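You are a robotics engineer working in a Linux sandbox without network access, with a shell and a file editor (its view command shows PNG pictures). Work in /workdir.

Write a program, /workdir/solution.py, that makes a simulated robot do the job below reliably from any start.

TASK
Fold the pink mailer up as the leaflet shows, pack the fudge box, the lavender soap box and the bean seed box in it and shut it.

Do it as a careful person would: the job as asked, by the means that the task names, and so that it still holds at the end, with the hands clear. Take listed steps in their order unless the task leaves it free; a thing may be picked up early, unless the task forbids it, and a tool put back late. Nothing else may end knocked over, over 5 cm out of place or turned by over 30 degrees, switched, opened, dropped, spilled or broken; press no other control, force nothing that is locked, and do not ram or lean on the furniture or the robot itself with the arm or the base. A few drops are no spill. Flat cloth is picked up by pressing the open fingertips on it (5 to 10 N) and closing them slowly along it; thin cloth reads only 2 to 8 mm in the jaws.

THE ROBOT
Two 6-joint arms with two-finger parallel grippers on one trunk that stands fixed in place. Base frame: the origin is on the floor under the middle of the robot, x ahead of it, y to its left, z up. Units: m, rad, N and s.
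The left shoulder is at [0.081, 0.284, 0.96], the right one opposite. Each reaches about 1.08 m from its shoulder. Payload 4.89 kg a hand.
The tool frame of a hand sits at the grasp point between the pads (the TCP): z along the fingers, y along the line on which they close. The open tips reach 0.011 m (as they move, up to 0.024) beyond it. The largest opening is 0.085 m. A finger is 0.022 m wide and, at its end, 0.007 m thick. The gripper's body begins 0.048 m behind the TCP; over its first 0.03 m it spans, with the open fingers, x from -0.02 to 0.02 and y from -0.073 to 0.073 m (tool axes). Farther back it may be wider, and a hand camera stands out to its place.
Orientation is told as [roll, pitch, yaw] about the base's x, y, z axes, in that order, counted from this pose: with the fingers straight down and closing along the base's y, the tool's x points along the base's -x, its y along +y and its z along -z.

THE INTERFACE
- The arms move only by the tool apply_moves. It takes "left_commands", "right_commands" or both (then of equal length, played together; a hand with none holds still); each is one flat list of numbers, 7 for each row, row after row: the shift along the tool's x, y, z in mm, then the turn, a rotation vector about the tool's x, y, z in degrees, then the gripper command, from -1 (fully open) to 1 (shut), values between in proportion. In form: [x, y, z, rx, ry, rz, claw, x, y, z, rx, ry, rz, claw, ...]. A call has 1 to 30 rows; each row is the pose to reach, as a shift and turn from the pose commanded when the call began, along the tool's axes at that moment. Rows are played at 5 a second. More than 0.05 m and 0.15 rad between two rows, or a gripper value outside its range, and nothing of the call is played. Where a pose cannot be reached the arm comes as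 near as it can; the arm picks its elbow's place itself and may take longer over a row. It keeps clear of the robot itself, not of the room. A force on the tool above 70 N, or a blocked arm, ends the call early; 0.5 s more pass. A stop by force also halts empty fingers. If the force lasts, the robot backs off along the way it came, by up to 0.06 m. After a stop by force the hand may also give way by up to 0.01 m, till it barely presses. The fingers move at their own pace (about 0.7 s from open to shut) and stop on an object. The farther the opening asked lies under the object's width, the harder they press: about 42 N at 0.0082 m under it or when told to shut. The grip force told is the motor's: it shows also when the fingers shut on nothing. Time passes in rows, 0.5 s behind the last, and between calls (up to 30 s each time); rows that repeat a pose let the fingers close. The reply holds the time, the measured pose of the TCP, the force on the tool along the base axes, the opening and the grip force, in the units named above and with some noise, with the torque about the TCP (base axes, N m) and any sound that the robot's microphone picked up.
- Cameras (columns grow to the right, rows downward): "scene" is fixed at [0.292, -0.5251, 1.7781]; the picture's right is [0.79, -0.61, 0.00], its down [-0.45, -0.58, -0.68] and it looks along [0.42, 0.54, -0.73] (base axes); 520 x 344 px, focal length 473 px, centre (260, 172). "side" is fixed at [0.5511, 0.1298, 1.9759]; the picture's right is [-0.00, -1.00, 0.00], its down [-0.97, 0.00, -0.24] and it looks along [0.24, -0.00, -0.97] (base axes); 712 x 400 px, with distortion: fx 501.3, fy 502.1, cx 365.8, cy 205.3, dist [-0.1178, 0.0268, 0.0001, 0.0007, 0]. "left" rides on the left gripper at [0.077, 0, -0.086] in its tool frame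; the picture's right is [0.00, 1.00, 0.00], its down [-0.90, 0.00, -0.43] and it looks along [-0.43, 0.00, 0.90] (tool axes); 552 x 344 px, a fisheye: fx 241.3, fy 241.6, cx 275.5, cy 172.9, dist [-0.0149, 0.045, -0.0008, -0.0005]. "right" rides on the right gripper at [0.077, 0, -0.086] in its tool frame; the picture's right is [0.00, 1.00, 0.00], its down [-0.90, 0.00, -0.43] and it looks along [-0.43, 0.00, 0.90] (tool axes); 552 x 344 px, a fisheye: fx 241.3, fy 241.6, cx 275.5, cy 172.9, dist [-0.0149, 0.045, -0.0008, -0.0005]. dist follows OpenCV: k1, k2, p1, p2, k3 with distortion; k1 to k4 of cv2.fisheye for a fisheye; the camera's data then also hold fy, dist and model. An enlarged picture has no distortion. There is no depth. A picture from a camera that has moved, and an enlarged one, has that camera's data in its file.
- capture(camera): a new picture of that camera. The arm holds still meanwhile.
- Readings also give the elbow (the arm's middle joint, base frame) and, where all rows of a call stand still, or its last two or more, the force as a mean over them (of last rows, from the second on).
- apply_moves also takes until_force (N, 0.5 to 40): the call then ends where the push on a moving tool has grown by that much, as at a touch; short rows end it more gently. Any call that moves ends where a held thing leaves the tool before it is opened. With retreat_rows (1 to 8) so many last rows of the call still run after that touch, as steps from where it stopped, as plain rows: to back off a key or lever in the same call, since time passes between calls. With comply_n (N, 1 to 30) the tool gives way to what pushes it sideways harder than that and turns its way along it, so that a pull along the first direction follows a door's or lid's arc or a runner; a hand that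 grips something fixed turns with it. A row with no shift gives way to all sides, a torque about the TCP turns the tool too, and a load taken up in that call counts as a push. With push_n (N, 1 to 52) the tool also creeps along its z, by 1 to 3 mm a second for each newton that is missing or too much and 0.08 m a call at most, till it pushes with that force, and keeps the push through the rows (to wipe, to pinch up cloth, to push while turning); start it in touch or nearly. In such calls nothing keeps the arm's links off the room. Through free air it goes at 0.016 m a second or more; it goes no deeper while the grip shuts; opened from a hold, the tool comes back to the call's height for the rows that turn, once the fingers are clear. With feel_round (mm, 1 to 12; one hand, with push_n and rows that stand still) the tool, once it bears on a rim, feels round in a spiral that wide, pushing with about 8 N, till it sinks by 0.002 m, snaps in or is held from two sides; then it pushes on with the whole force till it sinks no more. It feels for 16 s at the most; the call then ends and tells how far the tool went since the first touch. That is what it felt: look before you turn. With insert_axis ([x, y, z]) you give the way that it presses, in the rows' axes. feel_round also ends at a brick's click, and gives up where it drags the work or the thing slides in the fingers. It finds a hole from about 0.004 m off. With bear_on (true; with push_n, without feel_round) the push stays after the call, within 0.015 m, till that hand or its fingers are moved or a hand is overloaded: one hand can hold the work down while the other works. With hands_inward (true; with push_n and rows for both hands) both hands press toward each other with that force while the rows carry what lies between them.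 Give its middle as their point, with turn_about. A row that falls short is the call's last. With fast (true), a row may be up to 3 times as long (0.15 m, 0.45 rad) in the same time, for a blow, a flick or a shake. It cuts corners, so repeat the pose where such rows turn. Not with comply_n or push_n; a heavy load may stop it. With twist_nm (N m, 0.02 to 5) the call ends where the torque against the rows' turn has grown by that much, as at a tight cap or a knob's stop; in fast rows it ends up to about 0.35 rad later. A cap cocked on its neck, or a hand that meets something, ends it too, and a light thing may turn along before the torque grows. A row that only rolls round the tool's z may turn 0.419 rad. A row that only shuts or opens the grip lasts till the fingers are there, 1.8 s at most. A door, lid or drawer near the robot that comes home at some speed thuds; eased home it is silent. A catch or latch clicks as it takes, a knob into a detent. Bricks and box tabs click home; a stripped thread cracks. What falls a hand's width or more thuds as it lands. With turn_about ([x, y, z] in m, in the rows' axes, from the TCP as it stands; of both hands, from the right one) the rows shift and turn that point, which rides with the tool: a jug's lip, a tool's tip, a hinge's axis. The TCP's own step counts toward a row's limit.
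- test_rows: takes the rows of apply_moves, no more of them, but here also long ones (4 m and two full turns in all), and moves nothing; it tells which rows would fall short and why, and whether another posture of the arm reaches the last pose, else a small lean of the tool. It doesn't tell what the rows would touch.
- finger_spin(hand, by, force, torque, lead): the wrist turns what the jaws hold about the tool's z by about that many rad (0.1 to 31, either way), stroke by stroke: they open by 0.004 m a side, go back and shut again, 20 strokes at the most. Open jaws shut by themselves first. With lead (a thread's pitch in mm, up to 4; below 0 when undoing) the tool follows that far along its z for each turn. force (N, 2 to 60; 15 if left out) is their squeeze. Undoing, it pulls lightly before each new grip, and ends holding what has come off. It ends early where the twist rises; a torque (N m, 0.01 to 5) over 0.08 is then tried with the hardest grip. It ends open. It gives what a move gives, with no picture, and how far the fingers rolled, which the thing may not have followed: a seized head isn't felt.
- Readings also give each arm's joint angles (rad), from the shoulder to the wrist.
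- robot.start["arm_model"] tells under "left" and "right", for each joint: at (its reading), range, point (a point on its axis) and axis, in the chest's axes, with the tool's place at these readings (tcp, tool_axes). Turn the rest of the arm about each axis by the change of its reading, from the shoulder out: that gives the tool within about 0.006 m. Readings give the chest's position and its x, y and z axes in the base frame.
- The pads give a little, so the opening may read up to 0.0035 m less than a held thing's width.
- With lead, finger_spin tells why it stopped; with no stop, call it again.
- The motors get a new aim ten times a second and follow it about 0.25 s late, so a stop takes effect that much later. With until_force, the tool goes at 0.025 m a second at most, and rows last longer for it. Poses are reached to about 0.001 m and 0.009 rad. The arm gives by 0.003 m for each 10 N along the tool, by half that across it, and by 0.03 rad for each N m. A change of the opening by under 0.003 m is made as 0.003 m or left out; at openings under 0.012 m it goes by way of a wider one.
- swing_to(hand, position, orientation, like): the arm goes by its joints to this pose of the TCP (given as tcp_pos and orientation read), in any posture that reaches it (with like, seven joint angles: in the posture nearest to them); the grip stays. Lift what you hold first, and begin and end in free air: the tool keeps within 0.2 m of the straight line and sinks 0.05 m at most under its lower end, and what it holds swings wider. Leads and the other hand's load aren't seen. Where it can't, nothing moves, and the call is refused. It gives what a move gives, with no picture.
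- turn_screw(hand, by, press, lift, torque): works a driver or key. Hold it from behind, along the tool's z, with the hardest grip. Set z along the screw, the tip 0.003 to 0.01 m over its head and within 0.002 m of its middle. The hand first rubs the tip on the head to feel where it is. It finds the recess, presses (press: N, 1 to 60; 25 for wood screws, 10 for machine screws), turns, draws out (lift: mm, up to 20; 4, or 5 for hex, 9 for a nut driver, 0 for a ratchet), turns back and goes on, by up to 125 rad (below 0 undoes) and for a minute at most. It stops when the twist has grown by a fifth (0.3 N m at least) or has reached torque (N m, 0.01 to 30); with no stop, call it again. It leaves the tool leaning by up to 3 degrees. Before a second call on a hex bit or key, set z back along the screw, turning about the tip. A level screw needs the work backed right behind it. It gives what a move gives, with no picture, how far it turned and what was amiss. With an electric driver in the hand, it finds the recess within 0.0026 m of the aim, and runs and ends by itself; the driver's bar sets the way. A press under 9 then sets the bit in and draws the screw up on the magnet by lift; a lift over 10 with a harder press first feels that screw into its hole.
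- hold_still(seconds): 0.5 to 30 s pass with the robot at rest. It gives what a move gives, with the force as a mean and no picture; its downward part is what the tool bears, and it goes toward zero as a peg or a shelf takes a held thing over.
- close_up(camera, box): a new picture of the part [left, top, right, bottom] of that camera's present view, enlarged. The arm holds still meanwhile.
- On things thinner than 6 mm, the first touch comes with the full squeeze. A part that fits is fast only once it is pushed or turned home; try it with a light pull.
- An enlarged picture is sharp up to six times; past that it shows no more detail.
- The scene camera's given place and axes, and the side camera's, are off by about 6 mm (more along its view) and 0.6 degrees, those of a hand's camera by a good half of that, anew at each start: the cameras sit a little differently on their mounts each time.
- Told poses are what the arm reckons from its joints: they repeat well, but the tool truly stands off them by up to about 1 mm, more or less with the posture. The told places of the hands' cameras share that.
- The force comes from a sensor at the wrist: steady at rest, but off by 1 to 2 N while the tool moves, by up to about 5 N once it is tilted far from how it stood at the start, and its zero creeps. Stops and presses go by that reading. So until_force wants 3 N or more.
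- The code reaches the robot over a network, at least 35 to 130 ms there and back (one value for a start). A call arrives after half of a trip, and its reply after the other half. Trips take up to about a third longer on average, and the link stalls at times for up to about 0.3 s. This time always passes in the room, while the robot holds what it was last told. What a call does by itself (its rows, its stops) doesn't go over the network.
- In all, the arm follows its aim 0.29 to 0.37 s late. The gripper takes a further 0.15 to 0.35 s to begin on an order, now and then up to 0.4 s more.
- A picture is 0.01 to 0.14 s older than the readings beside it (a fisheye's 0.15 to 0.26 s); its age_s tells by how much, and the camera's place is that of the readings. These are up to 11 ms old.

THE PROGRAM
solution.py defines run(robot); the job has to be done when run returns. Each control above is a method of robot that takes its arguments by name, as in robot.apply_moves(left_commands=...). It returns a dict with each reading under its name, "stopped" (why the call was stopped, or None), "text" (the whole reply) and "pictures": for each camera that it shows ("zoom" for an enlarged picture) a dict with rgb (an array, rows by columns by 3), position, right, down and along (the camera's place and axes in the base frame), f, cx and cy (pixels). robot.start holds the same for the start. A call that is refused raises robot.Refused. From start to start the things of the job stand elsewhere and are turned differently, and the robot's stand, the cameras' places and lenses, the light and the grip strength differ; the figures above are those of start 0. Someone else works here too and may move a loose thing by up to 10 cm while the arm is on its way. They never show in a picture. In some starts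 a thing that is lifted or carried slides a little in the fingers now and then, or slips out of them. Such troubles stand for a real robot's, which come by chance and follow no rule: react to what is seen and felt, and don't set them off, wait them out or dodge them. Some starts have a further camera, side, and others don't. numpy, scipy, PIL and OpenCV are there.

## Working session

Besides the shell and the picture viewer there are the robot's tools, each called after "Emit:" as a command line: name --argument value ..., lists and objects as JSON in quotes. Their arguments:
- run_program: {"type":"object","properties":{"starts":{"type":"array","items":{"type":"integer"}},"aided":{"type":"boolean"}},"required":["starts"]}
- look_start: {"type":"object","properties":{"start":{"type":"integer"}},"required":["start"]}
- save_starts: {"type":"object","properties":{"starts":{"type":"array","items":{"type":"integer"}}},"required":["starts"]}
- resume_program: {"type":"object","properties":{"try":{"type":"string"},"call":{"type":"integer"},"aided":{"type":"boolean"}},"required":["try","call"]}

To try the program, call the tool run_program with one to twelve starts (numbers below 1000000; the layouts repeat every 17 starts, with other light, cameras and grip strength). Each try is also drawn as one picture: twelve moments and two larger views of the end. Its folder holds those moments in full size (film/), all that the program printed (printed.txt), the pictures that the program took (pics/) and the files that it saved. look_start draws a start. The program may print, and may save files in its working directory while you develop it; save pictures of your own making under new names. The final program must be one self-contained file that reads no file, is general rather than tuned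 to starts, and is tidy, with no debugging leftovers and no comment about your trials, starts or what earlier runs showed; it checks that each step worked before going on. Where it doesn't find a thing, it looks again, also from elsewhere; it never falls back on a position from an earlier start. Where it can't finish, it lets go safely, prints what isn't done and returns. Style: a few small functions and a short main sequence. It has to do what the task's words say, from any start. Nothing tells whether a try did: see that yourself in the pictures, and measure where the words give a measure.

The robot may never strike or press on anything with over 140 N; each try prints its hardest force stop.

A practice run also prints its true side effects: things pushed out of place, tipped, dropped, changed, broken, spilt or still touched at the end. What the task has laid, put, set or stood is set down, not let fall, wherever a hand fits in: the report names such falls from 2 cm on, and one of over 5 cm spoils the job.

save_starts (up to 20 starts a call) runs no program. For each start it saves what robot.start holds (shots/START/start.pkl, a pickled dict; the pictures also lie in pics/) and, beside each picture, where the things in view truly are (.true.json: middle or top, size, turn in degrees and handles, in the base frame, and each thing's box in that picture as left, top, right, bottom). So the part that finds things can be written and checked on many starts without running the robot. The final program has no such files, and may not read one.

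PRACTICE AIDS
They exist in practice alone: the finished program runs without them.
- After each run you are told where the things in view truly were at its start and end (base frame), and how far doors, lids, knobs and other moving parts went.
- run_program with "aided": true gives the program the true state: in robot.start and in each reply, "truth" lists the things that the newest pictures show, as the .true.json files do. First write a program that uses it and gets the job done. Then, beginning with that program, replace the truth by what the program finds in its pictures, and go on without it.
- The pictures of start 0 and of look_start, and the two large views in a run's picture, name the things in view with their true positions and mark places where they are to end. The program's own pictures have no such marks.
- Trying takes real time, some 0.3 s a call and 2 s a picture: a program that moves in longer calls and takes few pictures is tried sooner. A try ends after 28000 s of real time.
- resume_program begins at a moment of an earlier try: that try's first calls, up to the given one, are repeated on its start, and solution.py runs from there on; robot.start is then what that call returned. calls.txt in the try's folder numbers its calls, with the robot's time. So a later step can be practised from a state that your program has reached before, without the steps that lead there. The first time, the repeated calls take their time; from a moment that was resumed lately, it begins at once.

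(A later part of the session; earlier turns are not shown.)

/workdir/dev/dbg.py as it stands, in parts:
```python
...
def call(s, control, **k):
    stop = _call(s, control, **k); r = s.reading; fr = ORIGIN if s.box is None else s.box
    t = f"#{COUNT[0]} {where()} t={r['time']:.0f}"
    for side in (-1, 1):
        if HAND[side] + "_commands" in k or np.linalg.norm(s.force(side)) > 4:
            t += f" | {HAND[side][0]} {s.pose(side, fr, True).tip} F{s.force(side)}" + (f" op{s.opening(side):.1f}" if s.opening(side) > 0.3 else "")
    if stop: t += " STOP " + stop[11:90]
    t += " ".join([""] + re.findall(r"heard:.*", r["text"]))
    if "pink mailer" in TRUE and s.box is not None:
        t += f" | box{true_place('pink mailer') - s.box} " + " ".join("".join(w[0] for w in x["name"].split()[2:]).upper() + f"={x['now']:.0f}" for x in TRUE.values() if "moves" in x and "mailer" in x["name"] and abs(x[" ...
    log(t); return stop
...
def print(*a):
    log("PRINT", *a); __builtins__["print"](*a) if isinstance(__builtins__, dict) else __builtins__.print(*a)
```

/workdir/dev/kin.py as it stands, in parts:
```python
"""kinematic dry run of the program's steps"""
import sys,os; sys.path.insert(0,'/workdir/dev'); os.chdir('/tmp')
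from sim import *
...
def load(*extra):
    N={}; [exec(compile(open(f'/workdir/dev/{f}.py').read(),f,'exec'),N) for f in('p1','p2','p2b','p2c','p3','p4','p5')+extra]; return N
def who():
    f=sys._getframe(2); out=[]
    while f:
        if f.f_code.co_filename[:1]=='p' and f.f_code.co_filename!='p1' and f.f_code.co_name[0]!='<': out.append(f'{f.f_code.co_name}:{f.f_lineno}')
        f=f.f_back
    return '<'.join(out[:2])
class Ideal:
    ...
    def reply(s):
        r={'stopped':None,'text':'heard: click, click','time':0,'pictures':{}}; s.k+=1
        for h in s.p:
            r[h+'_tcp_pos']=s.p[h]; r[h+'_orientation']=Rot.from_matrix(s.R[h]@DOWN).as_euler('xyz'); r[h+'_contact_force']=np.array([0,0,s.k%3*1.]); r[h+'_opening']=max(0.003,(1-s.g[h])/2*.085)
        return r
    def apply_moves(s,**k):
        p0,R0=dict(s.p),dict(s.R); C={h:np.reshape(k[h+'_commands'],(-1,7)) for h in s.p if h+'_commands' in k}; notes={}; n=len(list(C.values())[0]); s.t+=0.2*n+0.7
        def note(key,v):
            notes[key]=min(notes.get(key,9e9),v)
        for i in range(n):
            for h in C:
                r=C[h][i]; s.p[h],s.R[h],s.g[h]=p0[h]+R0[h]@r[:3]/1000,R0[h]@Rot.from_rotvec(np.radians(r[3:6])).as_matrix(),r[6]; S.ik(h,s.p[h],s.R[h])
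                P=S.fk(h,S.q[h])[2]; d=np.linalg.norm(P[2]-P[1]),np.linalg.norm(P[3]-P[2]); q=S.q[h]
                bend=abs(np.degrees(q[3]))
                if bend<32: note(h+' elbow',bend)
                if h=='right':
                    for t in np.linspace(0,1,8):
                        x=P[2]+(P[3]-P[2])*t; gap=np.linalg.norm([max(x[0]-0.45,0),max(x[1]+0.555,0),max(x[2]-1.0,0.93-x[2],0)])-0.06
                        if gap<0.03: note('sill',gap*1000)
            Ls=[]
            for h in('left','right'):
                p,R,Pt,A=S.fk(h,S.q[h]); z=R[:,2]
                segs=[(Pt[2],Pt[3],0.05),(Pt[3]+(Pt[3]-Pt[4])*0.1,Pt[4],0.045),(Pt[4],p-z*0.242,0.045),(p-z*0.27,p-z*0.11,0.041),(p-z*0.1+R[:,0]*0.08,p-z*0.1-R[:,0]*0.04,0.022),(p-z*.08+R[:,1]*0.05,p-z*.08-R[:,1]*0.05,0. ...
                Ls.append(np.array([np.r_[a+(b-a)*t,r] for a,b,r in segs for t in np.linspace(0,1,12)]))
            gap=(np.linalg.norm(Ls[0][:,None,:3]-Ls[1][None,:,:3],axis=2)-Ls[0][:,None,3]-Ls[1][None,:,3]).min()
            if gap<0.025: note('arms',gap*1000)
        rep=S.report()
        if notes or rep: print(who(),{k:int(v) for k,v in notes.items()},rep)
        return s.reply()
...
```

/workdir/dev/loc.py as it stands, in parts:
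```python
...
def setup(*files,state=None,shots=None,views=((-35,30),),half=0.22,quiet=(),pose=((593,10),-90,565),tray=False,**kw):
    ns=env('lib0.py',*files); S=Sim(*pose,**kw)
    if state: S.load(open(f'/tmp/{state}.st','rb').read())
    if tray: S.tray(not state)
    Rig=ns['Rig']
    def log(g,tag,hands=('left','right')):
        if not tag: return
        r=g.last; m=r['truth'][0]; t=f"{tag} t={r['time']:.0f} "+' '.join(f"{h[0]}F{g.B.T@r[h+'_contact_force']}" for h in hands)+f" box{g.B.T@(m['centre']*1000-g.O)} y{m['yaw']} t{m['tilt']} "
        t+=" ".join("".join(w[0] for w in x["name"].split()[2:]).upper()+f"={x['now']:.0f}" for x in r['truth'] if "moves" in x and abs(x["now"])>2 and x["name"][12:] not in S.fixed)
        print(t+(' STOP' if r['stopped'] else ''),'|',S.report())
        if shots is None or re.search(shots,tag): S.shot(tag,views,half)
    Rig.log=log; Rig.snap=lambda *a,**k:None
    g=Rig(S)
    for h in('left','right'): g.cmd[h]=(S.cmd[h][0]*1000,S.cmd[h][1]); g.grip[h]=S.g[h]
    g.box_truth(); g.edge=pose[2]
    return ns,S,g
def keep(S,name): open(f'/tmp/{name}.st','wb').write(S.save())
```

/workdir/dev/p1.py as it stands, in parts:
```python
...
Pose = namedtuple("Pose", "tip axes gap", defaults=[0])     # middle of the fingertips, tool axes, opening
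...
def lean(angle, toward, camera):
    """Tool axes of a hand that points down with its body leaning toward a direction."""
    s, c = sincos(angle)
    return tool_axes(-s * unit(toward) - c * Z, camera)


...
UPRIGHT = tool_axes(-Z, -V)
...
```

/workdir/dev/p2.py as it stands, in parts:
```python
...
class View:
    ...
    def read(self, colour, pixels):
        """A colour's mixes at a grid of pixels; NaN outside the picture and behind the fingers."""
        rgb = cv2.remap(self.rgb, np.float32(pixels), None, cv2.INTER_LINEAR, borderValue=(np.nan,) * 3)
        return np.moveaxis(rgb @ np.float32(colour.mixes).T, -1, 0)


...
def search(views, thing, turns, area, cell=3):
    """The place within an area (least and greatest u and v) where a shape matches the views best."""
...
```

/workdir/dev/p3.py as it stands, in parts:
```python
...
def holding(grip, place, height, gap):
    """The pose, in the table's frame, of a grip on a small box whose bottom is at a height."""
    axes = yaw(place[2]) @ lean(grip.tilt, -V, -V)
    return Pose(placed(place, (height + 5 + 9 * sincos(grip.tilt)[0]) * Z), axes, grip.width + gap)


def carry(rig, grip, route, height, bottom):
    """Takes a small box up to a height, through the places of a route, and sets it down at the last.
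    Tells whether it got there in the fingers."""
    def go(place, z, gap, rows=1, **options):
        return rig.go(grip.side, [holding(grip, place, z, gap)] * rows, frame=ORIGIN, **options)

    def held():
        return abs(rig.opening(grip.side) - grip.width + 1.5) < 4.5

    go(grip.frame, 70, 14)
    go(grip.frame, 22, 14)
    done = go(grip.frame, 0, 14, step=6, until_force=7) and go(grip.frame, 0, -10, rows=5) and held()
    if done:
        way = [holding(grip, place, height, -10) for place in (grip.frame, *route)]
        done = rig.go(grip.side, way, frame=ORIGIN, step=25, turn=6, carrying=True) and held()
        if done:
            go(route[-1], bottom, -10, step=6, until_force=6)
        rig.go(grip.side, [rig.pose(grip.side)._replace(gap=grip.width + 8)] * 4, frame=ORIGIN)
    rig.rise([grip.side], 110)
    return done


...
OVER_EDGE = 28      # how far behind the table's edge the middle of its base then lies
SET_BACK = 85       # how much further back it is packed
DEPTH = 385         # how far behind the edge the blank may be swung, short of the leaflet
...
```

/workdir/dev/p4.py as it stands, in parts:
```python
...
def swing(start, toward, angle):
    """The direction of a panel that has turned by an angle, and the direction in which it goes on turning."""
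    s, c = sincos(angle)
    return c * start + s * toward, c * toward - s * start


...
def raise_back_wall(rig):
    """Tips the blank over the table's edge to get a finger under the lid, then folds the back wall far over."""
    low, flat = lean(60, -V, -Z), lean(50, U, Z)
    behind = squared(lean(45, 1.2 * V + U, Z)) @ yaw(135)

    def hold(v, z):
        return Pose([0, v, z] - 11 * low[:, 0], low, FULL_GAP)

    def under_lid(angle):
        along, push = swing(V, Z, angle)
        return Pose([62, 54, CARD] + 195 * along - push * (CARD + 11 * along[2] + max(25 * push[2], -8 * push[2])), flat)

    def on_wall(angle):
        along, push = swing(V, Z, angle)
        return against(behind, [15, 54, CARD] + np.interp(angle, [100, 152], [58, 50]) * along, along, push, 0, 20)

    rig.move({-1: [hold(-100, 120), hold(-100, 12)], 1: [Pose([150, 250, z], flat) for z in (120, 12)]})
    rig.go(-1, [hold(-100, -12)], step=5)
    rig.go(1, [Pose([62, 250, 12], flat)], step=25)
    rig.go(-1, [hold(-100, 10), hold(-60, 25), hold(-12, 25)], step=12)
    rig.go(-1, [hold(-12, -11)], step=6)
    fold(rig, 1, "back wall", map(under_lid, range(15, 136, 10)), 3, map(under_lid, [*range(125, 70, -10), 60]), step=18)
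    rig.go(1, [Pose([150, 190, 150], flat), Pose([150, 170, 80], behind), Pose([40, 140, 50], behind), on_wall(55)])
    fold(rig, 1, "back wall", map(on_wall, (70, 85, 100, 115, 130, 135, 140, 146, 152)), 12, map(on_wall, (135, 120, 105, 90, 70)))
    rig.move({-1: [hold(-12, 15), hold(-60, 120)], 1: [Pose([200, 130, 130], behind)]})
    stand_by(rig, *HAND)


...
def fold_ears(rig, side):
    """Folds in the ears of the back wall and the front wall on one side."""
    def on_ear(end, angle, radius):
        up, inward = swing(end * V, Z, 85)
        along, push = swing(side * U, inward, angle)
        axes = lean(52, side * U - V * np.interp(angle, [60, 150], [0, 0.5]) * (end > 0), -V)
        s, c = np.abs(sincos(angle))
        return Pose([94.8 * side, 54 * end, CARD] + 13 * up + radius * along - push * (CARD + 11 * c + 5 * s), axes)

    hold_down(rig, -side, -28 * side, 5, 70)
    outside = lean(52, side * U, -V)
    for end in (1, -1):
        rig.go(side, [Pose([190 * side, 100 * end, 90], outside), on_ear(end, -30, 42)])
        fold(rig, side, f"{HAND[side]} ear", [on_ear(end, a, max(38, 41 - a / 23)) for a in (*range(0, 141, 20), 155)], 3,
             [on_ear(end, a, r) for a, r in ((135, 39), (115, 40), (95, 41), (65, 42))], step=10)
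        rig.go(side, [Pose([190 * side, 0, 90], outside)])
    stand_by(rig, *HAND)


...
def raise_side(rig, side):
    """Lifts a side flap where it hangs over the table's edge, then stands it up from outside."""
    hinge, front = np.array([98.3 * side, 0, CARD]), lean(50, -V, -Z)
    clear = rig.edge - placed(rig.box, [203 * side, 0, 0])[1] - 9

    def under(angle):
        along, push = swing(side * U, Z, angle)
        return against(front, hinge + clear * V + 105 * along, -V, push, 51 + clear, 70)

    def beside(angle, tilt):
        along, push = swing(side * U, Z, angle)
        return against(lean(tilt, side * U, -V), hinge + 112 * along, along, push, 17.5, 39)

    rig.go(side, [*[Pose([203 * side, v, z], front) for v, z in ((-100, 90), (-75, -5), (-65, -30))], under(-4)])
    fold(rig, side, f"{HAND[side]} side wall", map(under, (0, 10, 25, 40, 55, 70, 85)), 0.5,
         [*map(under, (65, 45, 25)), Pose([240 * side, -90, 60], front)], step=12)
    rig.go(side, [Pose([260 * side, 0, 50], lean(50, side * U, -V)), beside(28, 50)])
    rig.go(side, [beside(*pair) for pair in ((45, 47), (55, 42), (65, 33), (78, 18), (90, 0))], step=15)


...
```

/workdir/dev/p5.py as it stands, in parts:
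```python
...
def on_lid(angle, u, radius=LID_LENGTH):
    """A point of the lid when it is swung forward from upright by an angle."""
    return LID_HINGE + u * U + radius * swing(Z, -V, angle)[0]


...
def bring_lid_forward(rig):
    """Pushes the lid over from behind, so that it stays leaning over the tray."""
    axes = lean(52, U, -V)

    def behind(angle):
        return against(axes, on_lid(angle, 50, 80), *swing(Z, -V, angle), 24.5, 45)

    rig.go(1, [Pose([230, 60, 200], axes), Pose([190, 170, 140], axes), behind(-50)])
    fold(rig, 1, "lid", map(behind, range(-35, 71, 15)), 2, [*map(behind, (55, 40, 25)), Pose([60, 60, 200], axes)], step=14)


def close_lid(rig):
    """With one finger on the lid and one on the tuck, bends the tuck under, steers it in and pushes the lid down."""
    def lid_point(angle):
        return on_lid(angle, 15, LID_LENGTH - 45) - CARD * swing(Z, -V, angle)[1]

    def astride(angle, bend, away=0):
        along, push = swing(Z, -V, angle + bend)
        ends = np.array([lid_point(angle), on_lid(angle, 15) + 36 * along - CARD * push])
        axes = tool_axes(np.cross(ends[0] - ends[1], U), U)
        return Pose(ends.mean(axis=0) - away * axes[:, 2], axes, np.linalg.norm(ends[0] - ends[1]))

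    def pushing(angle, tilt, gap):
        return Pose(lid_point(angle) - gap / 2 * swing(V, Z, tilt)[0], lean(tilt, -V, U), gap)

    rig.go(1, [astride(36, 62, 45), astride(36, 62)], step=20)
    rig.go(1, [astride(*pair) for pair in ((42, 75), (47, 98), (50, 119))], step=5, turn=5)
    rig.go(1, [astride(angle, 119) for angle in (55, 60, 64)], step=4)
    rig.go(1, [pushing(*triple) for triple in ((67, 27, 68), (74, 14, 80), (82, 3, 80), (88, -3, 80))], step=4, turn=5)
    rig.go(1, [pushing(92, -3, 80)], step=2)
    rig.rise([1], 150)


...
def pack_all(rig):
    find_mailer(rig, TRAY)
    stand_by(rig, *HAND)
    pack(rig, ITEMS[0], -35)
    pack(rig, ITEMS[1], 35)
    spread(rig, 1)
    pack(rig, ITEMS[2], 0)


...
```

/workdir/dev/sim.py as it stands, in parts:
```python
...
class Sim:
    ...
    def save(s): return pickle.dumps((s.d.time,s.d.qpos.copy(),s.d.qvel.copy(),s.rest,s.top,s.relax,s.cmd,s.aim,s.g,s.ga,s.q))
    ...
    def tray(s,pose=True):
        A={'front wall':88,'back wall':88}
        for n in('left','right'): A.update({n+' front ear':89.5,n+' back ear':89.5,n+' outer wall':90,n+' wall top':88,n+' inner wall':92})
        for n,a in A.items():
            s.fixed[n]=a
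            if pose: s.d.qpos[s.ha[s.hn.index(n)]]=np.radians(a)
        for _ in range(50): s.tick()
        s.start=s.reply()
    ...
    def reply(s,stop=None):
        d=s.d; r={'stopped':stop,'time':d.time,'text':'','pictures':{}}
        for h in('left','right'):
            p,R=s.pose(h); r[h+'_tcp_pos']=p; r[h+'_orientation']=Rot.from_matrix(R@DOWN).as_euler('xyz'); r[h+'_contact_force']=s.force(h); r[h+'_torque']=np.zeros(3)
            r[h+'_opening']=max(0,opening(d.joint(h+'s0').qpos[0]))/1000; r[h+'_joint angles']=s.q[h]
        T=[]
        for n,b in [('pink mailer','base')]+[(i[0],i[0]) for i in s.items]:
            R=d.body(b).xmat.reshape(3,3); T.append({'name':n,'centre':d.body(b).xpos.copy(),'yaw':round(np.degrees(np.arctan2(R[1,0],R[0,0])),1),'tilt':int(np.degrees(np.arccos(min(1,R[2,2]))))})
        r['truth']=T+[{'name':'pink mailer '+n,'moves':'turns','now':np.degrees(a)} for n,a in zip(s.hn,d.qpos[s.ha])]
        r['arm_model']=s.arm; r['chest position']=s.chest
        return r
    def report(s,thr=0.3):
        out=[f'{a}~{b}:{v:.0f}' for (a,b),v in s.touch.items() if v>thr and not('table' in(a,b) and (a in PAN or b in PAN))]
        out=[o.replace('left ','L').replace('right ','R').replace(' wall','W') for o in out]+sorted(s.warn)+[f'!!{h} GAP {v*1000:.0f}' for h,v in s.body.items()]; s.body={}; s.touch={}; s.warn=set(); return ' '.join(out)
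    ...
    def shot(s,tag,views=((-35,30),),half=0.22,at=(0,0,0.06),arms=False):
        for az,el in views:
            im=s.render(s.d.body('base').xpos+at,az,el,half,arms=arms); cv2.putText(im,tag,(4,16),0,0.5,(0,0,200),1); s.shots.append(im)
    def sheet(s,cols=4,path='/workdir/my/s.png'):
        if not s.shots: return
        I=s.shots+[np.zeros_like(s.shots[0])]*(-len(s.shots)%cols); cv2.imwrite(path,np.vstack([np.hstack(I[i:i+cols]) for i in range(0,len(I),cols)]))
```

View /workdir/runs/034_start17/film.png

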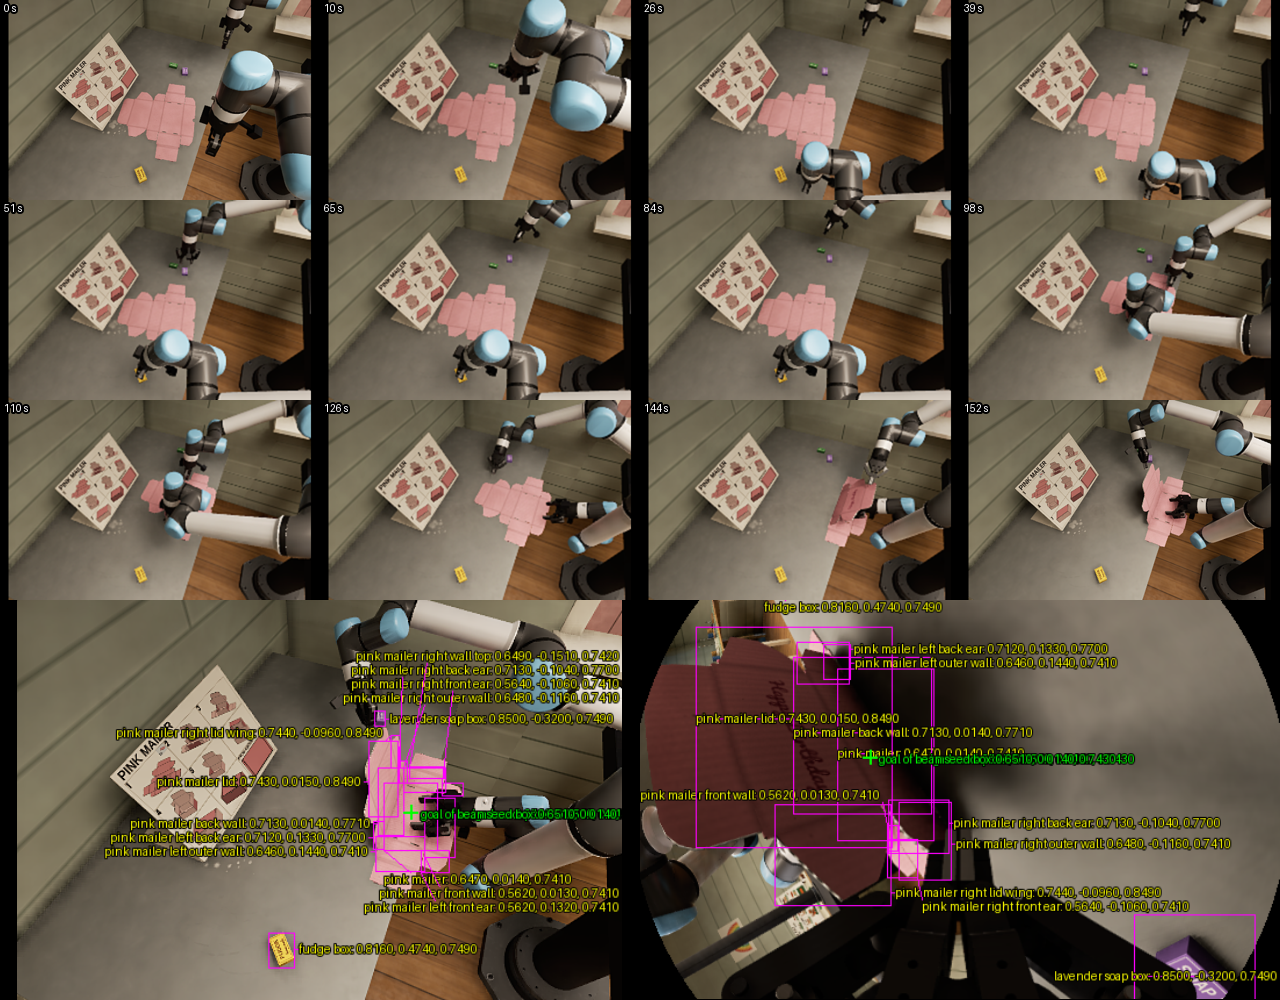

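```bash
cd /workdir/dev; python3 - <<'E'
s=open('p4.py').read()
s=s.replace("Pose([150, 190, 150], flat), Pose([150, 170, 80], behind), Pose([40, 140, 50], behind)","Pose([170, 170, 150], flat), Pose([170, 120, 60], behind), Pose([40, 115, 45], behind)")
s=s.replace("1: [Pose([200, 130, 130], behind)]","1: [Pose([180, 105, 60], behind)]")
s=s.replace("Pose([190 * side, 100 * end, 90], outside)","Pose([168 * side, 88 * end, 80], outside)").replace("Pose([190 * side, 0, 90], outside)","Pose([170 * side, 0, 80], outside)")
s=s.replace("lean(tilt, side * U, -V), hinge + 112","lean(tilt, side * U + V / 4, -V), hinge + 112")
s=s.replace("[Pose([260 * side, 0, 50], lean(50, side * U, -V)), beside(28, 50)]","[Pose([255 * side, 0, 60], UPRIGHT), beside(28, 50)._replace(tip=[245 * side, 0, 45]), beside(28, 50)]")
open('p4.py','w').write(s)
s=open('p3.py').read()
s=s.replace("SET_BACK = 85 ","SET_BACK = 50 ")
open('p3.py','w').write(s)
E
cd ..; python3 dev/kin.py 570 620
cat > dev/loc2.py <<'E'
"""runs the program's steps on my local replica, with the true places for eyes"""
import sys,os,re; sys.path.insert(0,'/workdir/dev'); os.chdir('/tmp')
from sim import *
np.set_printoptions(precision=0,suppress=True,linewidth=200)
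def setup(edge=615,u=-15,v=28,turn=0,state=None,shots='$^',err=(0,0,0),tray=False,only='.',views=((-35,30),),**kw):
    N={}; [exec(compile(open(f'/workdir/dev/{f}.py').read(),f,'exec'),N) for f in('p1','p2','p2b','p2c','p3','p4','p5')]
    S=Sim((edge+v,-u),-90+turn,edge,**kw)
    if state: S.load(open(f'/tmp/{state}.st','rb').read())
    if tray: S.tray(not state)
    S.capture=lambda camera:{'pictures':{camera:None}}; N['View']=lambda *a:None
    def true(n):
        t=[t for t in S.reply()['truth'] if t['name']==n][0]; return np.array([-t['centre'][1]*1000,t['centre'][0]*1000,N['wrap'](t['yaw']+(90 if n=='pink mailer' else 0))])
    N['spot']=lambda rig,views,thing,turns,area:([true(i.name) for i in N['ITEMS'] if i.shape is thing]+[true('pink mailer')+err])[0]
    N['require']=lambda c,t: c or print('   REQUIRE FAILED',t)
    Rig=N['Rig']; call=Rig.call
    def logged(s,control,**k):
        stop=call(s,control,**k); f=sys._getframe(1); out=[]
        while f:
            if f.f_code.co_filename[:1]=='p' and f.f_code.co_filename!='p1' and f.f_code.co_name[0]!='<': out.append(f'{f.f_code.co_name}:{f.f_lineno}')
            f=f.f_back
        tag='<'.join(out[:2]); rep=S.report(); rep=' '.join(x for x in rep.split(' ') if x)
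        if control=='apply_moves' and re.search(only,tag):
            print(tag,true('pink mailer')-s.box," ".join("".join(w[0] for w in x["name"].split()[2:]).upper()+f"={x['now']:.0f}" for x in s.reading['truth'] if "moves" in x and abs(x["now"])>2 and x["name"][12:] not in S.fixed),'STOP' if stop else '','|',rep)
            if re.search(shots,tag): S.shot(tag,views)
        return stop
    Rig.call=logged; rig=Rig(S); rig.edge=edge; rig.box=true('pink mailer')+err; rig.items={i[0]:true(i[0]) for i in S.items}
    return N,S,rig,true
def keep(S,name): open(f'/tmp/{name}.st','wb').write(S.save())
E
cat > /tmp/t1.py <<'E'
import sys; sys.path.insert(0,'/workdir/dev')
from loc2 import *
N,S,rig,true=setup(only='wall|stand|ears|side'); N['find_mailer'](rig,None)
N['raise_back_wall'](rig); N['raise_front_wall'](rig); N['find_mailer'](rig,None); N['fold_ears'](rig,-1); N['fold_ears'](rig,1); N['straighten_walls'](rig); N['find_mailer'](rig,None); keep(S,'ears')
N['hold_down'](rig,-1,-100,-8,70,N['UPRIGHT']); N['raise_side'](rig,1)
E
time python3 /tmp/t1.py | grep -vE '\| *$' | cut -c1-210
```

```text
edge 570
fold:42<raise_front_wall:87 {'arms': 13} 
fold_ears:107<fold_tray:183 {'sill': 25} 
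fold_ears:104<fold_tray:183 {'sill': 20} 
fold_ears:107<fold_tray:183 {'sill': 25} 
raise_side:141<fold_tray:187 {'sill': 16} 
400.20000000000005 170
edge 620
raise_back_wall:72<fold_tray:179 {'right elbow': 23} 
fold:42<raise_back_wall:73 {'right elbow': 31} 
fold:42<raise_front_wall:87 {'arms': 13} 
fold_ears:104<fold_tray:183 {'sill': 22} 
close_lid:95<shut:107 {'right elbow': 20} 
400.00000000000006 170
raise_back_wall:67 [-0. -1.  0.]   | frontW~Lpad:1
raise_back_wall:68 [-0. -1.  0.]   | frontW~Lpad:1
raise_back_wall:69 [-0. -1.  0.]   | frontW~Lpad:1
raise_back_wall:70 [-0. -0.  0.] BW=8 L=6  | Rpad~tuck:1 base~Lpad:32
fold:42<raise_back_wall:71 [-0. -0.  0.] BW=128 L=8  | base~Lpad:34 Rpad~tuck:3 Rbacking~tuck:5
fold:45<raise_back_wall:71 [-0. -0.  0.] BW=73  | base~Lpad:31 Rpad~tuck:1 Rbacking~tuck:1
raise_back_wall:72 [-0. -0.  0.] BW=73  | base~Lpad:31
fold:42<raise_back_wall:73 [-0. -0.  0.] BW=145 L=-13 RBE=-12 LBE=-12  | base~Lpad:34 backW~Rpad:17 lid~Rpad:3 Rback ear~RouterW:11 Lback ear~LouterW:11 base~Rback ear:26 base~Lback ear:26 Lbackbox~lid:3
fold:45<raise_back_wall:73 [-0. -0.  0.] BW=87  | base~Rback ear:26 base~Lback ear:26 base~Lpad:31 backW~Rpad:16 Lbackbox~lid:3 Rback ear~RouterW:10 Lback ear~LouterW:10 lid~Rpad:2
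raise_back_wall:74 [-0. -0.  0.] BW=87  | base~Lpad:28
hold_down:37<raise_front_wall:86 [-0. -0.  0.] BW=83  | Lbackbox~lid:0 base~Lpad:38
fold:42<raise_front_wall:87 [-0.  1.  0.] FW=119 BW=84  | base~Lpad:110 frontW~Rlink:7 frontW~Rpad:8
fold:42<raise_front_wall:87 [-0.  2.  0.] FW=142 BW=84 RFE=-9 LFE=-9  | base~Lpad:37 frontW~Rpad:11 Rfront ear~RouterW:9 Lfront ear~LouterW:9 base~Rfront ear:18 base~Lfront ear:18
fold:45<raise_front_wall:87 [-1.  2.  0.] FW=85 BW=84  | base~Rfront ear:18 base~Lfront ear:18 base~Lpad:37 frontW~Rpad:10 Rfront ear~RouterW:9 Lfront ear~LouterW:9
stand_by:31<raise_front_wall:89 [-1.  2.  0.] FW=85 BW=87  | base~Lpad:32 Lbackbox~lid:1
hold_down:37<fold_ears:101 [0. 0. 0.] FW=85 BW=87  | base~Rpad:38
fold_ears:104 [ 0. -0.  0.] FW=85 BW=87  | base~Rpad:38
fold:42<fold_ears:105 [ 0. -0.  0.] FW=85 BW=82 LBE=146  | base~Rpad:38 Lback ear~Lpad:4
fold:45<fold_ears:105 [ 0. -0.  0.] FW=85 BW=87 LBE=83  | base~Rpad:38 Lback ear~Lpad:2
fold_ears:107 [ 0. -0.  0.] FW=85 BW=87 LBE=83  | base~Rpad:38
fold_ears:104 [ 0. -0.  0.] FW=85 BW=87 LBE=83  | base~Rpad:38
fold:42<fold_ears:105 [ 0. -0.  0.] FW=81 BW=87 LFE=149 LBE=83  | base~Rpad:38 Lfront ear~Lpad:5
fold:45<fold_ears:105 [ 0. -0.  0.] FW=85 BW=87 LFE=85 LBE=83  | base~Rpad:38 Lfront ear~Lpad:2
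fold_ears:107 [ 0. -0.  0.] FW=85 BW=87 LFE=85 LBE=83  | base~Rpad:38
stand_by:31<fold_ears:108 [ 0. -0.  0.] FW=85 BW=87 LFE=85 LBE=83  | base~Rpad:33
hold_down:37<fold_ears:101 [ 0. -0.  0.] FW=85 BW=87 LFE=85 LBE=83  | base~Lpad:38
fold_ears:104 [ 0. -0.  0.] FW=85 BW=87 LFE=85 LBE=83  | base~Lpad:38
fold:42<fold_ears:105 [ 0. -0.  0.] FW=85 BW=82 RBE=146 LFE=85 LBE=83  | base~Lpad:38 Rback ear~Rpad:4 Lback ear~LouterW:0
fold:45<fold_ears:105 [ 0. -0.  0.] FW=85 BW=87 RBE=83 LFE=85 LBE=83  | base~Lpad:38 Rback ear~Rpad:2
fold_ears:107 [ 0. -0.  0.] FW=85 BW=87 RBE=83 LFE=85 LBE=83  | base~Lpad:38
fold_ears:104 [ 0. -0.  0.] FW=85 BW=87 RBE=83 LFE=85 LBE=83  | base~Lpad:38
fold:42<fold_ears:105 [-0. -0.  0.] FW=81 BW=87 RFE=149 RBE=83 LFE=85 LBE=83  | base~Lpad:38 Rfront ear~Rpad:4
fold:45<fold_ears:105 [-0. -0.  0.] FW=85 BW=87 RFE=85 RBE=83 LFE=85 LBE=83  | base~Lpad:38 Rfront ear~Rpad:2
fold_ears:107 [-0. -0.  0.] FW=85 BW=87 RFE=85 RBE=83 LFE=85 LBE=83  | base~Lpad:38
stand_by:31<fold_ears:108 [-0. -0.  0.] FW=85 BW=87 RFE=85 RBE=83 LFE=85 LBE=83  | base~Lpad:33
hold_down:37<straighten_walls:116 [-0. -0.  0.] FW=85 BW=87 RFE=85 RBE=83 LFE=85 LBE=83  | base~Lpad:38
go:114<straighten_walls:117 [-0. -0.  0.] FW=85 BW=87 RFE=85 RBE=83 LFE=85 LBE=83  | base~Lpad:38
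go:114<straighten_walls:118 [-0. -0.  0.] FW=85 BW=92 L=8 T=3 RFE=85 RBE=83 LFE=85 LBE=83  | base~Lpad:38 Rpad~tuck:1 Rback ear~RouterW:3 Lback ear~LouterW:3 Lbackbox~lid:1
go:114<straighten_walls:119 [-0. -0.  0.] FW=85 BW=87 RFE=85 RBE=83 LFE=85 LBE=83  | base~Lpad:38 Rpad~tuck:1 Rback ear~RouterW:3 Lback ear~LouterW:3
go:114<straighten_walls:120 [-0. -0.  0.] FW=92 BW=87 RFE=85 RBE=83 LFE=85 LBE=83  | base~Lpad:38 frontW~Rpad:7 base~Rfront ear:2 base~Lfront ear:2 Rfront ear~RouterW:1 Lfront ear~LouterW:1
go:114<straighten_walls:121 [-0. -0.  0.] FW=85 BW=87 RFE=85 RBE=83 LFE=85 LBE=83  | base~Rfront ear:1 base~Lfront ear:1 base~Lpad:38 frontW~Rpad:5 Rfront ear~RouterW:1 Lfront ear~LouterW:1
stand_by:31<straighten_walls:122 [-0. -0.  0.] FW=85 BW=87 RFE=85 RBE=83 LFE=85 LBE=83  | base~Lpad:33
raise_side:138 [0. 0. 0.] FW=85 BW=87 RFE=85 RBE=83 LFE=85 LBE=83  | base~Lpad:17 LouterW~Lpad:16
fold:42<raise_side:139 [-0.  1.  0.] FW=85 BW=86 RFE=87 RBE=87 ROW=77 RWT=6 RIW=5 LFE=85 LBE=83  | base~Lpad:19 LouterW~Lpad:18 RinnerW~Rpad:4 Rbacking~RinnerW:4
fold:45<raise_side:139 [-0.  1.  0.] FW=85 BW=87 RFE=85 RBE=83 ROW=40 LFE=85 LBE=83  | base~Lpad:16 Rbacking~RinnerW:2 LouterW~Lpad:16
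raise_side:141 [-0.  1.  0.] FW=85 BW=87 RFE=85 RBE=83 ROW=40 LFE=85 LBE=83  | base~Lpad:16 LouterW~Lpad:15
raise_side:142 [-0.  1.  0.] FW=85 BW=86 RFE=88 RBE=88 ROW=83 RWT=6 RIW=5 LFE=85 LBE=83  | base~Lpad:16 LouterW~Lpad:16 Rbacking~RinnerW:1
real	0m15.893s
user	0m15.956s
sys	0m0.054s
```

```bash
cd /workdir; sed -i 's/astride(36, 62, 45)/astride(36, 62, 35)/' dev/p5.py; cat > /tmp/t2.py <<'E'
import sys; sys.path.insert(0,'/workdir/dev')
from loc2 import *
items=[('fudge box',(60,34),(791,382,-117)),('lavender soap box',(56,34),(850,-260,-71)),('bean seed box',(52,32),(660,-380,3))]
N,S,rig,true=setup(v=78,tray=True,items=items,shots='carry|spread|fold:42<bring',pad=1.0)
N['fold_lid_flaps'](rig); keep(S,'flaps'); print('-----'); N['pack_all'](rig); print({i[0]:true(i[0])-rig.box for i in items}); keep(S,'packed'); N['shut'](rig); S.shot('end'); S.shots=S.shots[-8:]; S.sheet()
E
time python3 /tmp/t2.py | grep -vE '\| *$' | sed -E 's/(base|table)~(fudge|lavender soap|bean seed) box:[01]//g; s/(fudge|lavender soap|bean seed) box~(table|base):[01]//g; s/ box~/~/g; s/\[[-0-1. ]*\]//; s/  +/ /g' | grep -vE '\| *$' | cut -c1-190
```

```text
hold_down:37<fold_wing:24 | base~Rpad:39
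fold_wing:25<fold_lid_flaps:65 | base~Rpad:39
fold_wing:26<fold_lid_flaps:65 L=6 LLW=97 | base~Rpad:38 Lbacking~Llid wing:5 backW~Rwall top:1 backW~Lwall top:1 Llid wing~Lpad:7
fold:42<fold_wing:28 LLW=170 | base~Rpad:38 Llid wing~Lpad:7 Lpad~lid:6
fold:42<fold_wing:28 LLW=150 | base~Rpad:38 Lpad~lid:3 Llid wing~Lpad:5
fold:45<fold_wing:28 LLW=99 | base~Rpad:38 Llid wing~Lpad:2
fold_wing:30<fold_lid_flaps:65 LLW=99 | base~Rpad:34
hold_down:37<fold_wing:24 LLW=99 | base~Lpad:39
fold_wing:25<fold_lid_flaps:66 LLW=99 | base~Lpad:39
fold_wing:26<fold_lid_flaps:66 L=6 RLW=98 LLW=99 | base~Lpad:38 Rbacking~Rlid wing:5 backW~Rwall top:0 backW~Lwall top:0 Rlid wing~Rpad:7
fold:42<fold_wing:28 RLW=170 LLW=99 | base~Lpad:38 Rlid wing~Rpad:7 lid~Rpad:6
fold:42<fold_wing:28 RLW=150 LLW=99 | base~Lpad:38 lid~Rpad:3 Rlid wing~Rpad:4
fold:45<fold_wing:28 RLW=100 LLW=99 | base~Lpad:38 Rlid wing~Rpad:3
fold_wing:30<fold_lid_flaps:66 RLW=100 LLW=99 | base~Lpad:34
hold_rim:38<fold_tuck:52 RLW=100 LLW=99 | Lpad~Lwall top:26 Lfront ear~LouterW:2 Lback ear~LouterW:2
fold_tuck:53<fold_lid_flaps:67 RLW=100 LLW=99 | Lfront ear~LouterW:2 Lback ear~LouterW:3 Lpad~Lwall top:26
fold_tuck:54<fold_lid_flaps:67 RLW=100 LLW=99 | Lfront ear~LouterW:2 Lback ear~LouterW:4 Lpad~Lwall top:25 Rpad~tuck:105
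fold_tuck:55<fold_lid_flaps:67 [2. 1. 0.] L=-45 T=108 RLW=100 LLW=99 | Lfront ear~LouterW:5 Rpad~tuck:112 Lback ear~LouterW:5 Lpad~Lwall top:25
fold_tuck:58<fold_lid_flaps:67 [2. 1. 0.] L=-22 T=60 RLW=100 LLW=99 | Lfront ear~LouterW:2 Rpad~tuck:98 Lback ear~LouterW:7 Lpad~Lwall top:25
fold_tuck:59<fold_lid_flaps:67 [2. 1. 0.] L=-24 T=62 RLW=100 LLW=99 | Lfront ear~LouterW:2 Rpad~tuck:46 Lback ear~LouterW:4 Lpad~Lwall top:23
free_rim:42<fold_tuck:60 [3. 1. 0.] L=-24 T=62 RLW=100 LLW=99 | Lfront ear~LouterW:2 Lback ear~LouterW:4 Lpad~Lwall top:22
-----
go:74<carry:81 L=-24 T=62 RLW=100 LLW=99 | fudge~Lpad:85
carry:84<pack:123 L=-24 T=62 RLW=100 LLW=99 | fudge~Lpad:85
go:74<carry:86 L=-24 T=62 RLW=100 LLW=99 | fudge~Lpad:85
carry:87<pack:123 L=-24 T=62 RLW=100 LLW=99 | fudge~Lpad:31 Lcoupler~LinnerW:1
go:74<carry:81 L=-24 T=62 RLW=100 LLW=99 | lavender soap~Rpad:85
carry:84<pack:123 L=-24 T=62 RLW=100 LLW=99 | lavender soap~Rpad:85
go:74<carry:86 L=-24 T=62 RLW=100 LLW=99 | lavender soap~Rpad:85
carry:87<pack:123 L=-24 T=62 RLW=100 LLW=99 | lavender soap~Rpad:31 Rcoupler~RinnerW:1
spread:135<pack_all:144 L=-24 T=62 RLW=100 LLW=99 | base~fudge box:2 fudge~Rbacking:1 lavender soap~Rbacking:0
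go:74<carry:81 L=-24 T=62 RLW=100 LLW=99 | bean seed~Rpad:85
carry:84<pack:123 L=-24 T=62 RLW=100 LLW=99 | bean seed~Rpad:85
go:74<carry:86 L=-24 T=62 RLW=100 LLW=99 | bean seed~Rpad:85
carry:87<pack:123 L=-24 T=62 RLW=100 LLW=99 | bean seed~Rpad:30
{'fudge box': array([ -54., -3., -180.]), 'lavender soap box': array([55., -3., -0.]), 'bean seed box': array([ 0., -3., 0.])}
hold_rim:38<shut:105 L=-24 T=62 RLW=100 LLW=99 | Lpad~Lwall top:26 Lfront ear~LouterW:2 Lback ear~LouterW:2
bring_lid_forward:77<shut:106 L=-24 T=62 RLW=100 LLW=99 | Lfront ear~LouterW:2 Lback ear~LouterW:3 Lpad~Lwall top:26
fold:42<bring_lid_forward:78 [ 4. -5. -3.] L=64 T=62 RLW=99 LLW=99 | Lfront ear~LouterW:5 Lback ear~LouterW:4 Lpad~Lwall top:26 lid~Rlink:107 lid~Rpad:5
fold:45<bring_lid_forward:78 [ 5. -5. -3.] L=36 T=62 RLW=100 LLW=99 | Lfront ear~LouterW:2 lid~Rpad:3 Lback ear~LouterW:3 Lpad~Lwall top:22
close_lid:95<shut:107 [ 5. -5. -3.] L=38 T=64 RLW=100 LLW=99 | Lfront ear~LouterW:2 Lback ear~LouterW:4 Lpad~Lwall top:21 Rpad~tuck:0
close_lid:96<shut:107 [ 6. -3. -2.] L=56 T=117 RLW=99 LLW=99 | Lfront ear~LouterW:2 Rpad~tuck:8 Lback ear~LouterW:4 Lpad~Lwall top:20
close_lid:97<shut:107 [ 6. -2. -1.] L=70 T=114 RLW=99 LLW=99 | Lfront ear~LouterW:2 Rpad~tuck:7 Lback ear~LouterW:2 Lpad~Lwall top:19
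close_lid:98<shut:107 [ 7. -2. -1.] L=84 T=59 RLW=99 LLW=99 | Lfront ear~LouterW:3 Rpad~tuck:6 Lback ear~LouterW:3 Lpad~Lwall top:20 frontW~tuck:3 frontW~Rpad:16 lid~Rpad:10
close_lid:99<shut:107 [ 7. -2. -1.] L=85 T=53 RLW=99 LLW=99 | frontW~tuck:6 Lfront ear~LouterW:2 lid~Rpad:16 Lback ear~LouterW:2 Lpad~Lwall top:17
close_lid:100<shut:107 [ 7. -2. -1.] L=51 T=68 RLW=100 LLW=99 | frontW~tuck:5 Lfront ear~LouterW:2 lid~Rpad:12 Lback ear~LouterW:4 Lpad~Lwall top:18
free_rim:42<shut:108 [ 7. -2. -1.] L=51 T=68 RLW=100 LLW=99 | Lfront ear~LouterW:2 Lback ear~LouterW:2 Lpad~Lwall top:16
real	0m11.984s
user	0m12.082s
sys	0m0.062s
```

```bash
cd /workdir; python3 - <<'E'
s=open('dev/p5.py').read()
s=s.replace("axes = lean(52, U, -V)\n\n    def behind","axes = lean(20, U, -V)\n\n    def behind").replace("on_lid(angle, 50, 80), *swing(Z, -V, angle), 24.5, 45)","on_lid(angle, 15, 90), *swing(Z, -V, angle), 14.5, 30)")
s=s.replace("[Pose([230, 60, 200], axes), Pose([190, 170, 140], axes), behind(-50)]","[Pose([180, 60, 200], axes), Pose([150, 145, 150], axes), behind(-42)]").replace("Pose([60, 60, 200], axes)","Pose([15, 40, 190], axes)")
s=s.replace("ITEMS[0], -35","ITEMS[0], -34").replace("ITEMS[1], 35","ITEMS[1], 34")
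open('dev/p5.py','w').write(s)
s=open('dev/p3.py').read()
s=s.replace("grip.width + 8)","grip.width + 6)").replace("(height + 5 + 9","(height + 6 + 8")
open('dev/p3.py','w').write(s)
E
cat > /tmp/t3.py <<'E'
import sys; sys.path.insert(0,'/workdir/dev')
from loc2 import *
items=[('fudge box',(60,34),(791,382,-117)),('lavender soap box',(56,34),(850,-260,-71)),('bean seed box',(52,32),(660,-380,3))]
for err in eval(sys.argv[1]):
    print(err); N,S,rig,true=setup(v=78,tray=True,items=items,state='packed',shots='close|bring',pad=1.0,err=np.array(err),only=sys.argv[2],views=((-80,10),)); N['shut'](rig)
S.sheet()
E
python3 /tmp/t3.py '[(0,0,0)]' 'bring|close' | sed -E 's/(base|table)~(fudge|lavender soap|bean seed) box:[01]//g; s/L(front|back) ear~LouterW:[0-9]+//g; s/[RL]LW=[0-9]+//g; s/  +/ /g' | cut -c1-190;  python3 /tmp/t3.py '[(0,2,0),(0,-2,0),(0,4,0),(0,-4,0),(3,0,1.5)]' 'close_lid:100' | cut -c1-80; python3 dev/kin.py 620
```

```text
(0, 0, 0)
bring_lid_forward:77<shut:106 [0. 0. 0.] L=-24 T=62 | Lpad~Lwall top:26
fold:42<bring_lid_forward:78 [ 2. -1. -1.] L=67 T=62 | Lpad~Lwall top:26 lid~Rpad:3
fold:45<bring_lid_forward:78 [ 2. -2. -1.] L=38 T=62 | lid~Rpad:2 Lpad~Lwall top:24
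close_lid:95<shut:107 [ 3. -1. -1.] L=38 T=62 | Lpad~Lwall top:24
close_lid:96<shut:107 [ 3. -1. -0.] L=56 T=112 | Rpad~tuck:7 Lpad~Lwall top:23 lid~Rpad:7
close_lid:97<shut:107 [4. 0. 0.] L=69 T=110 | Rpad~tuck:7 Lpad~Lwall top:22
close_lid:98<shut:107 [4. 0. 0.] L=69 T=47 | Rpad~tuck:43 Lpad~Lwall top:23 frontW~tuck:10 frontW~Rpad:10 lid~Rpad:69
close_lid:99<shut:107 [4. 1. 0.] L=71 T=46 | lid~Rpad:64 Rpad~tuck:48 Lpad~Lwall top:21
close_lid:100<shut:107 [4. 0. 0.] L=50 T=53 | lid~Rpad:4 Lpad~Lwall top:22
(0, 2, 0)
close_lid:100<shut:107 [ 4. -2.  0.] L=51 T=67 RLW=100 LLW=99  | base~fudge box:
(0, -2, 0)
close_lid:100<shut:107 [ 4.  2. -0.] L=51 T=45 RLW=100 LLW=99  | base~fudge box:
(0, 4, 0)
close_lid:100<shut:107 [  5. -12.  -1.] L=43 T=53 RLW=100 LLW=99  | Lfront ear~L
(0, -4, 0)
close_lid:100<shut:107 [4. 4. 0.] L=92 T=87 RLW=99 LLW=99  | frontW~tuck:2 Lfron
(3, 0, 1.5)
close_lid:100<shut:107 [ 2.  2. -0.] L=51 T=53 RLW=100 LLW=99  | frontW~tuck:3 L
edge 620
raise_back_wall:72<fold_tray:179 {'right elbow': 23} 
fold:42<raise_back_wall:73 {'right elbow': 31} 
fold:42<raise_front_wall:87 {'arms': 13} 
fold_ears:104<fold_tray:183 {'sill': 22} 
close_lid:95<shut:107 {'right elbow': 25} 
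398.8000000000001 170
```

```bash
cd /workdir; cat > /tmp/t4.py <<'E'
import sys; sys.path.insert(0,'/workdir/dev')
from loc2 import *
items=[('fudge box',(60,34),(791,382,-117)),('lavender soap box',(56,34),(850,-260,-71)),('bean seed box',(52,32),(660,-380,3))]
N,S,rig,true=setup(v=78,tray=True,items=items,state='packed',pad=1.0,only='$^')
N['hold_rim'](rig); N['bring_lid_forward'](rig); keep(S,'fwd')
for k in list(S.info):
    if k.startswith(('left','right outer','right inner','right wall','right front','right back ear','right lid')): del S.info[k]
tick=S.tick; n=[0]
def t(*a):
    tick(*a); n[0]+=1
    if n[0]%40==0: S.shot(f"{n[0]} L={np.degrees(S.d.joint('lid').qpos[0]):.0f} T={np.degrees(S.d.joint('tuck').qpos[0]):.0f}",((90,0),),0.13,(0,0,0.09))
S.tick=t; N['close_lid'](rig); print(len(S.shots)); S.shots=[cv2.resize(s,None,fx=.66,fy=.66,interpolation=cv2.INTER_AREA) for s in S.shots[8:28]]; S.sheet(5)
E
python3 /tmp/t4.py
```

```text
31
```

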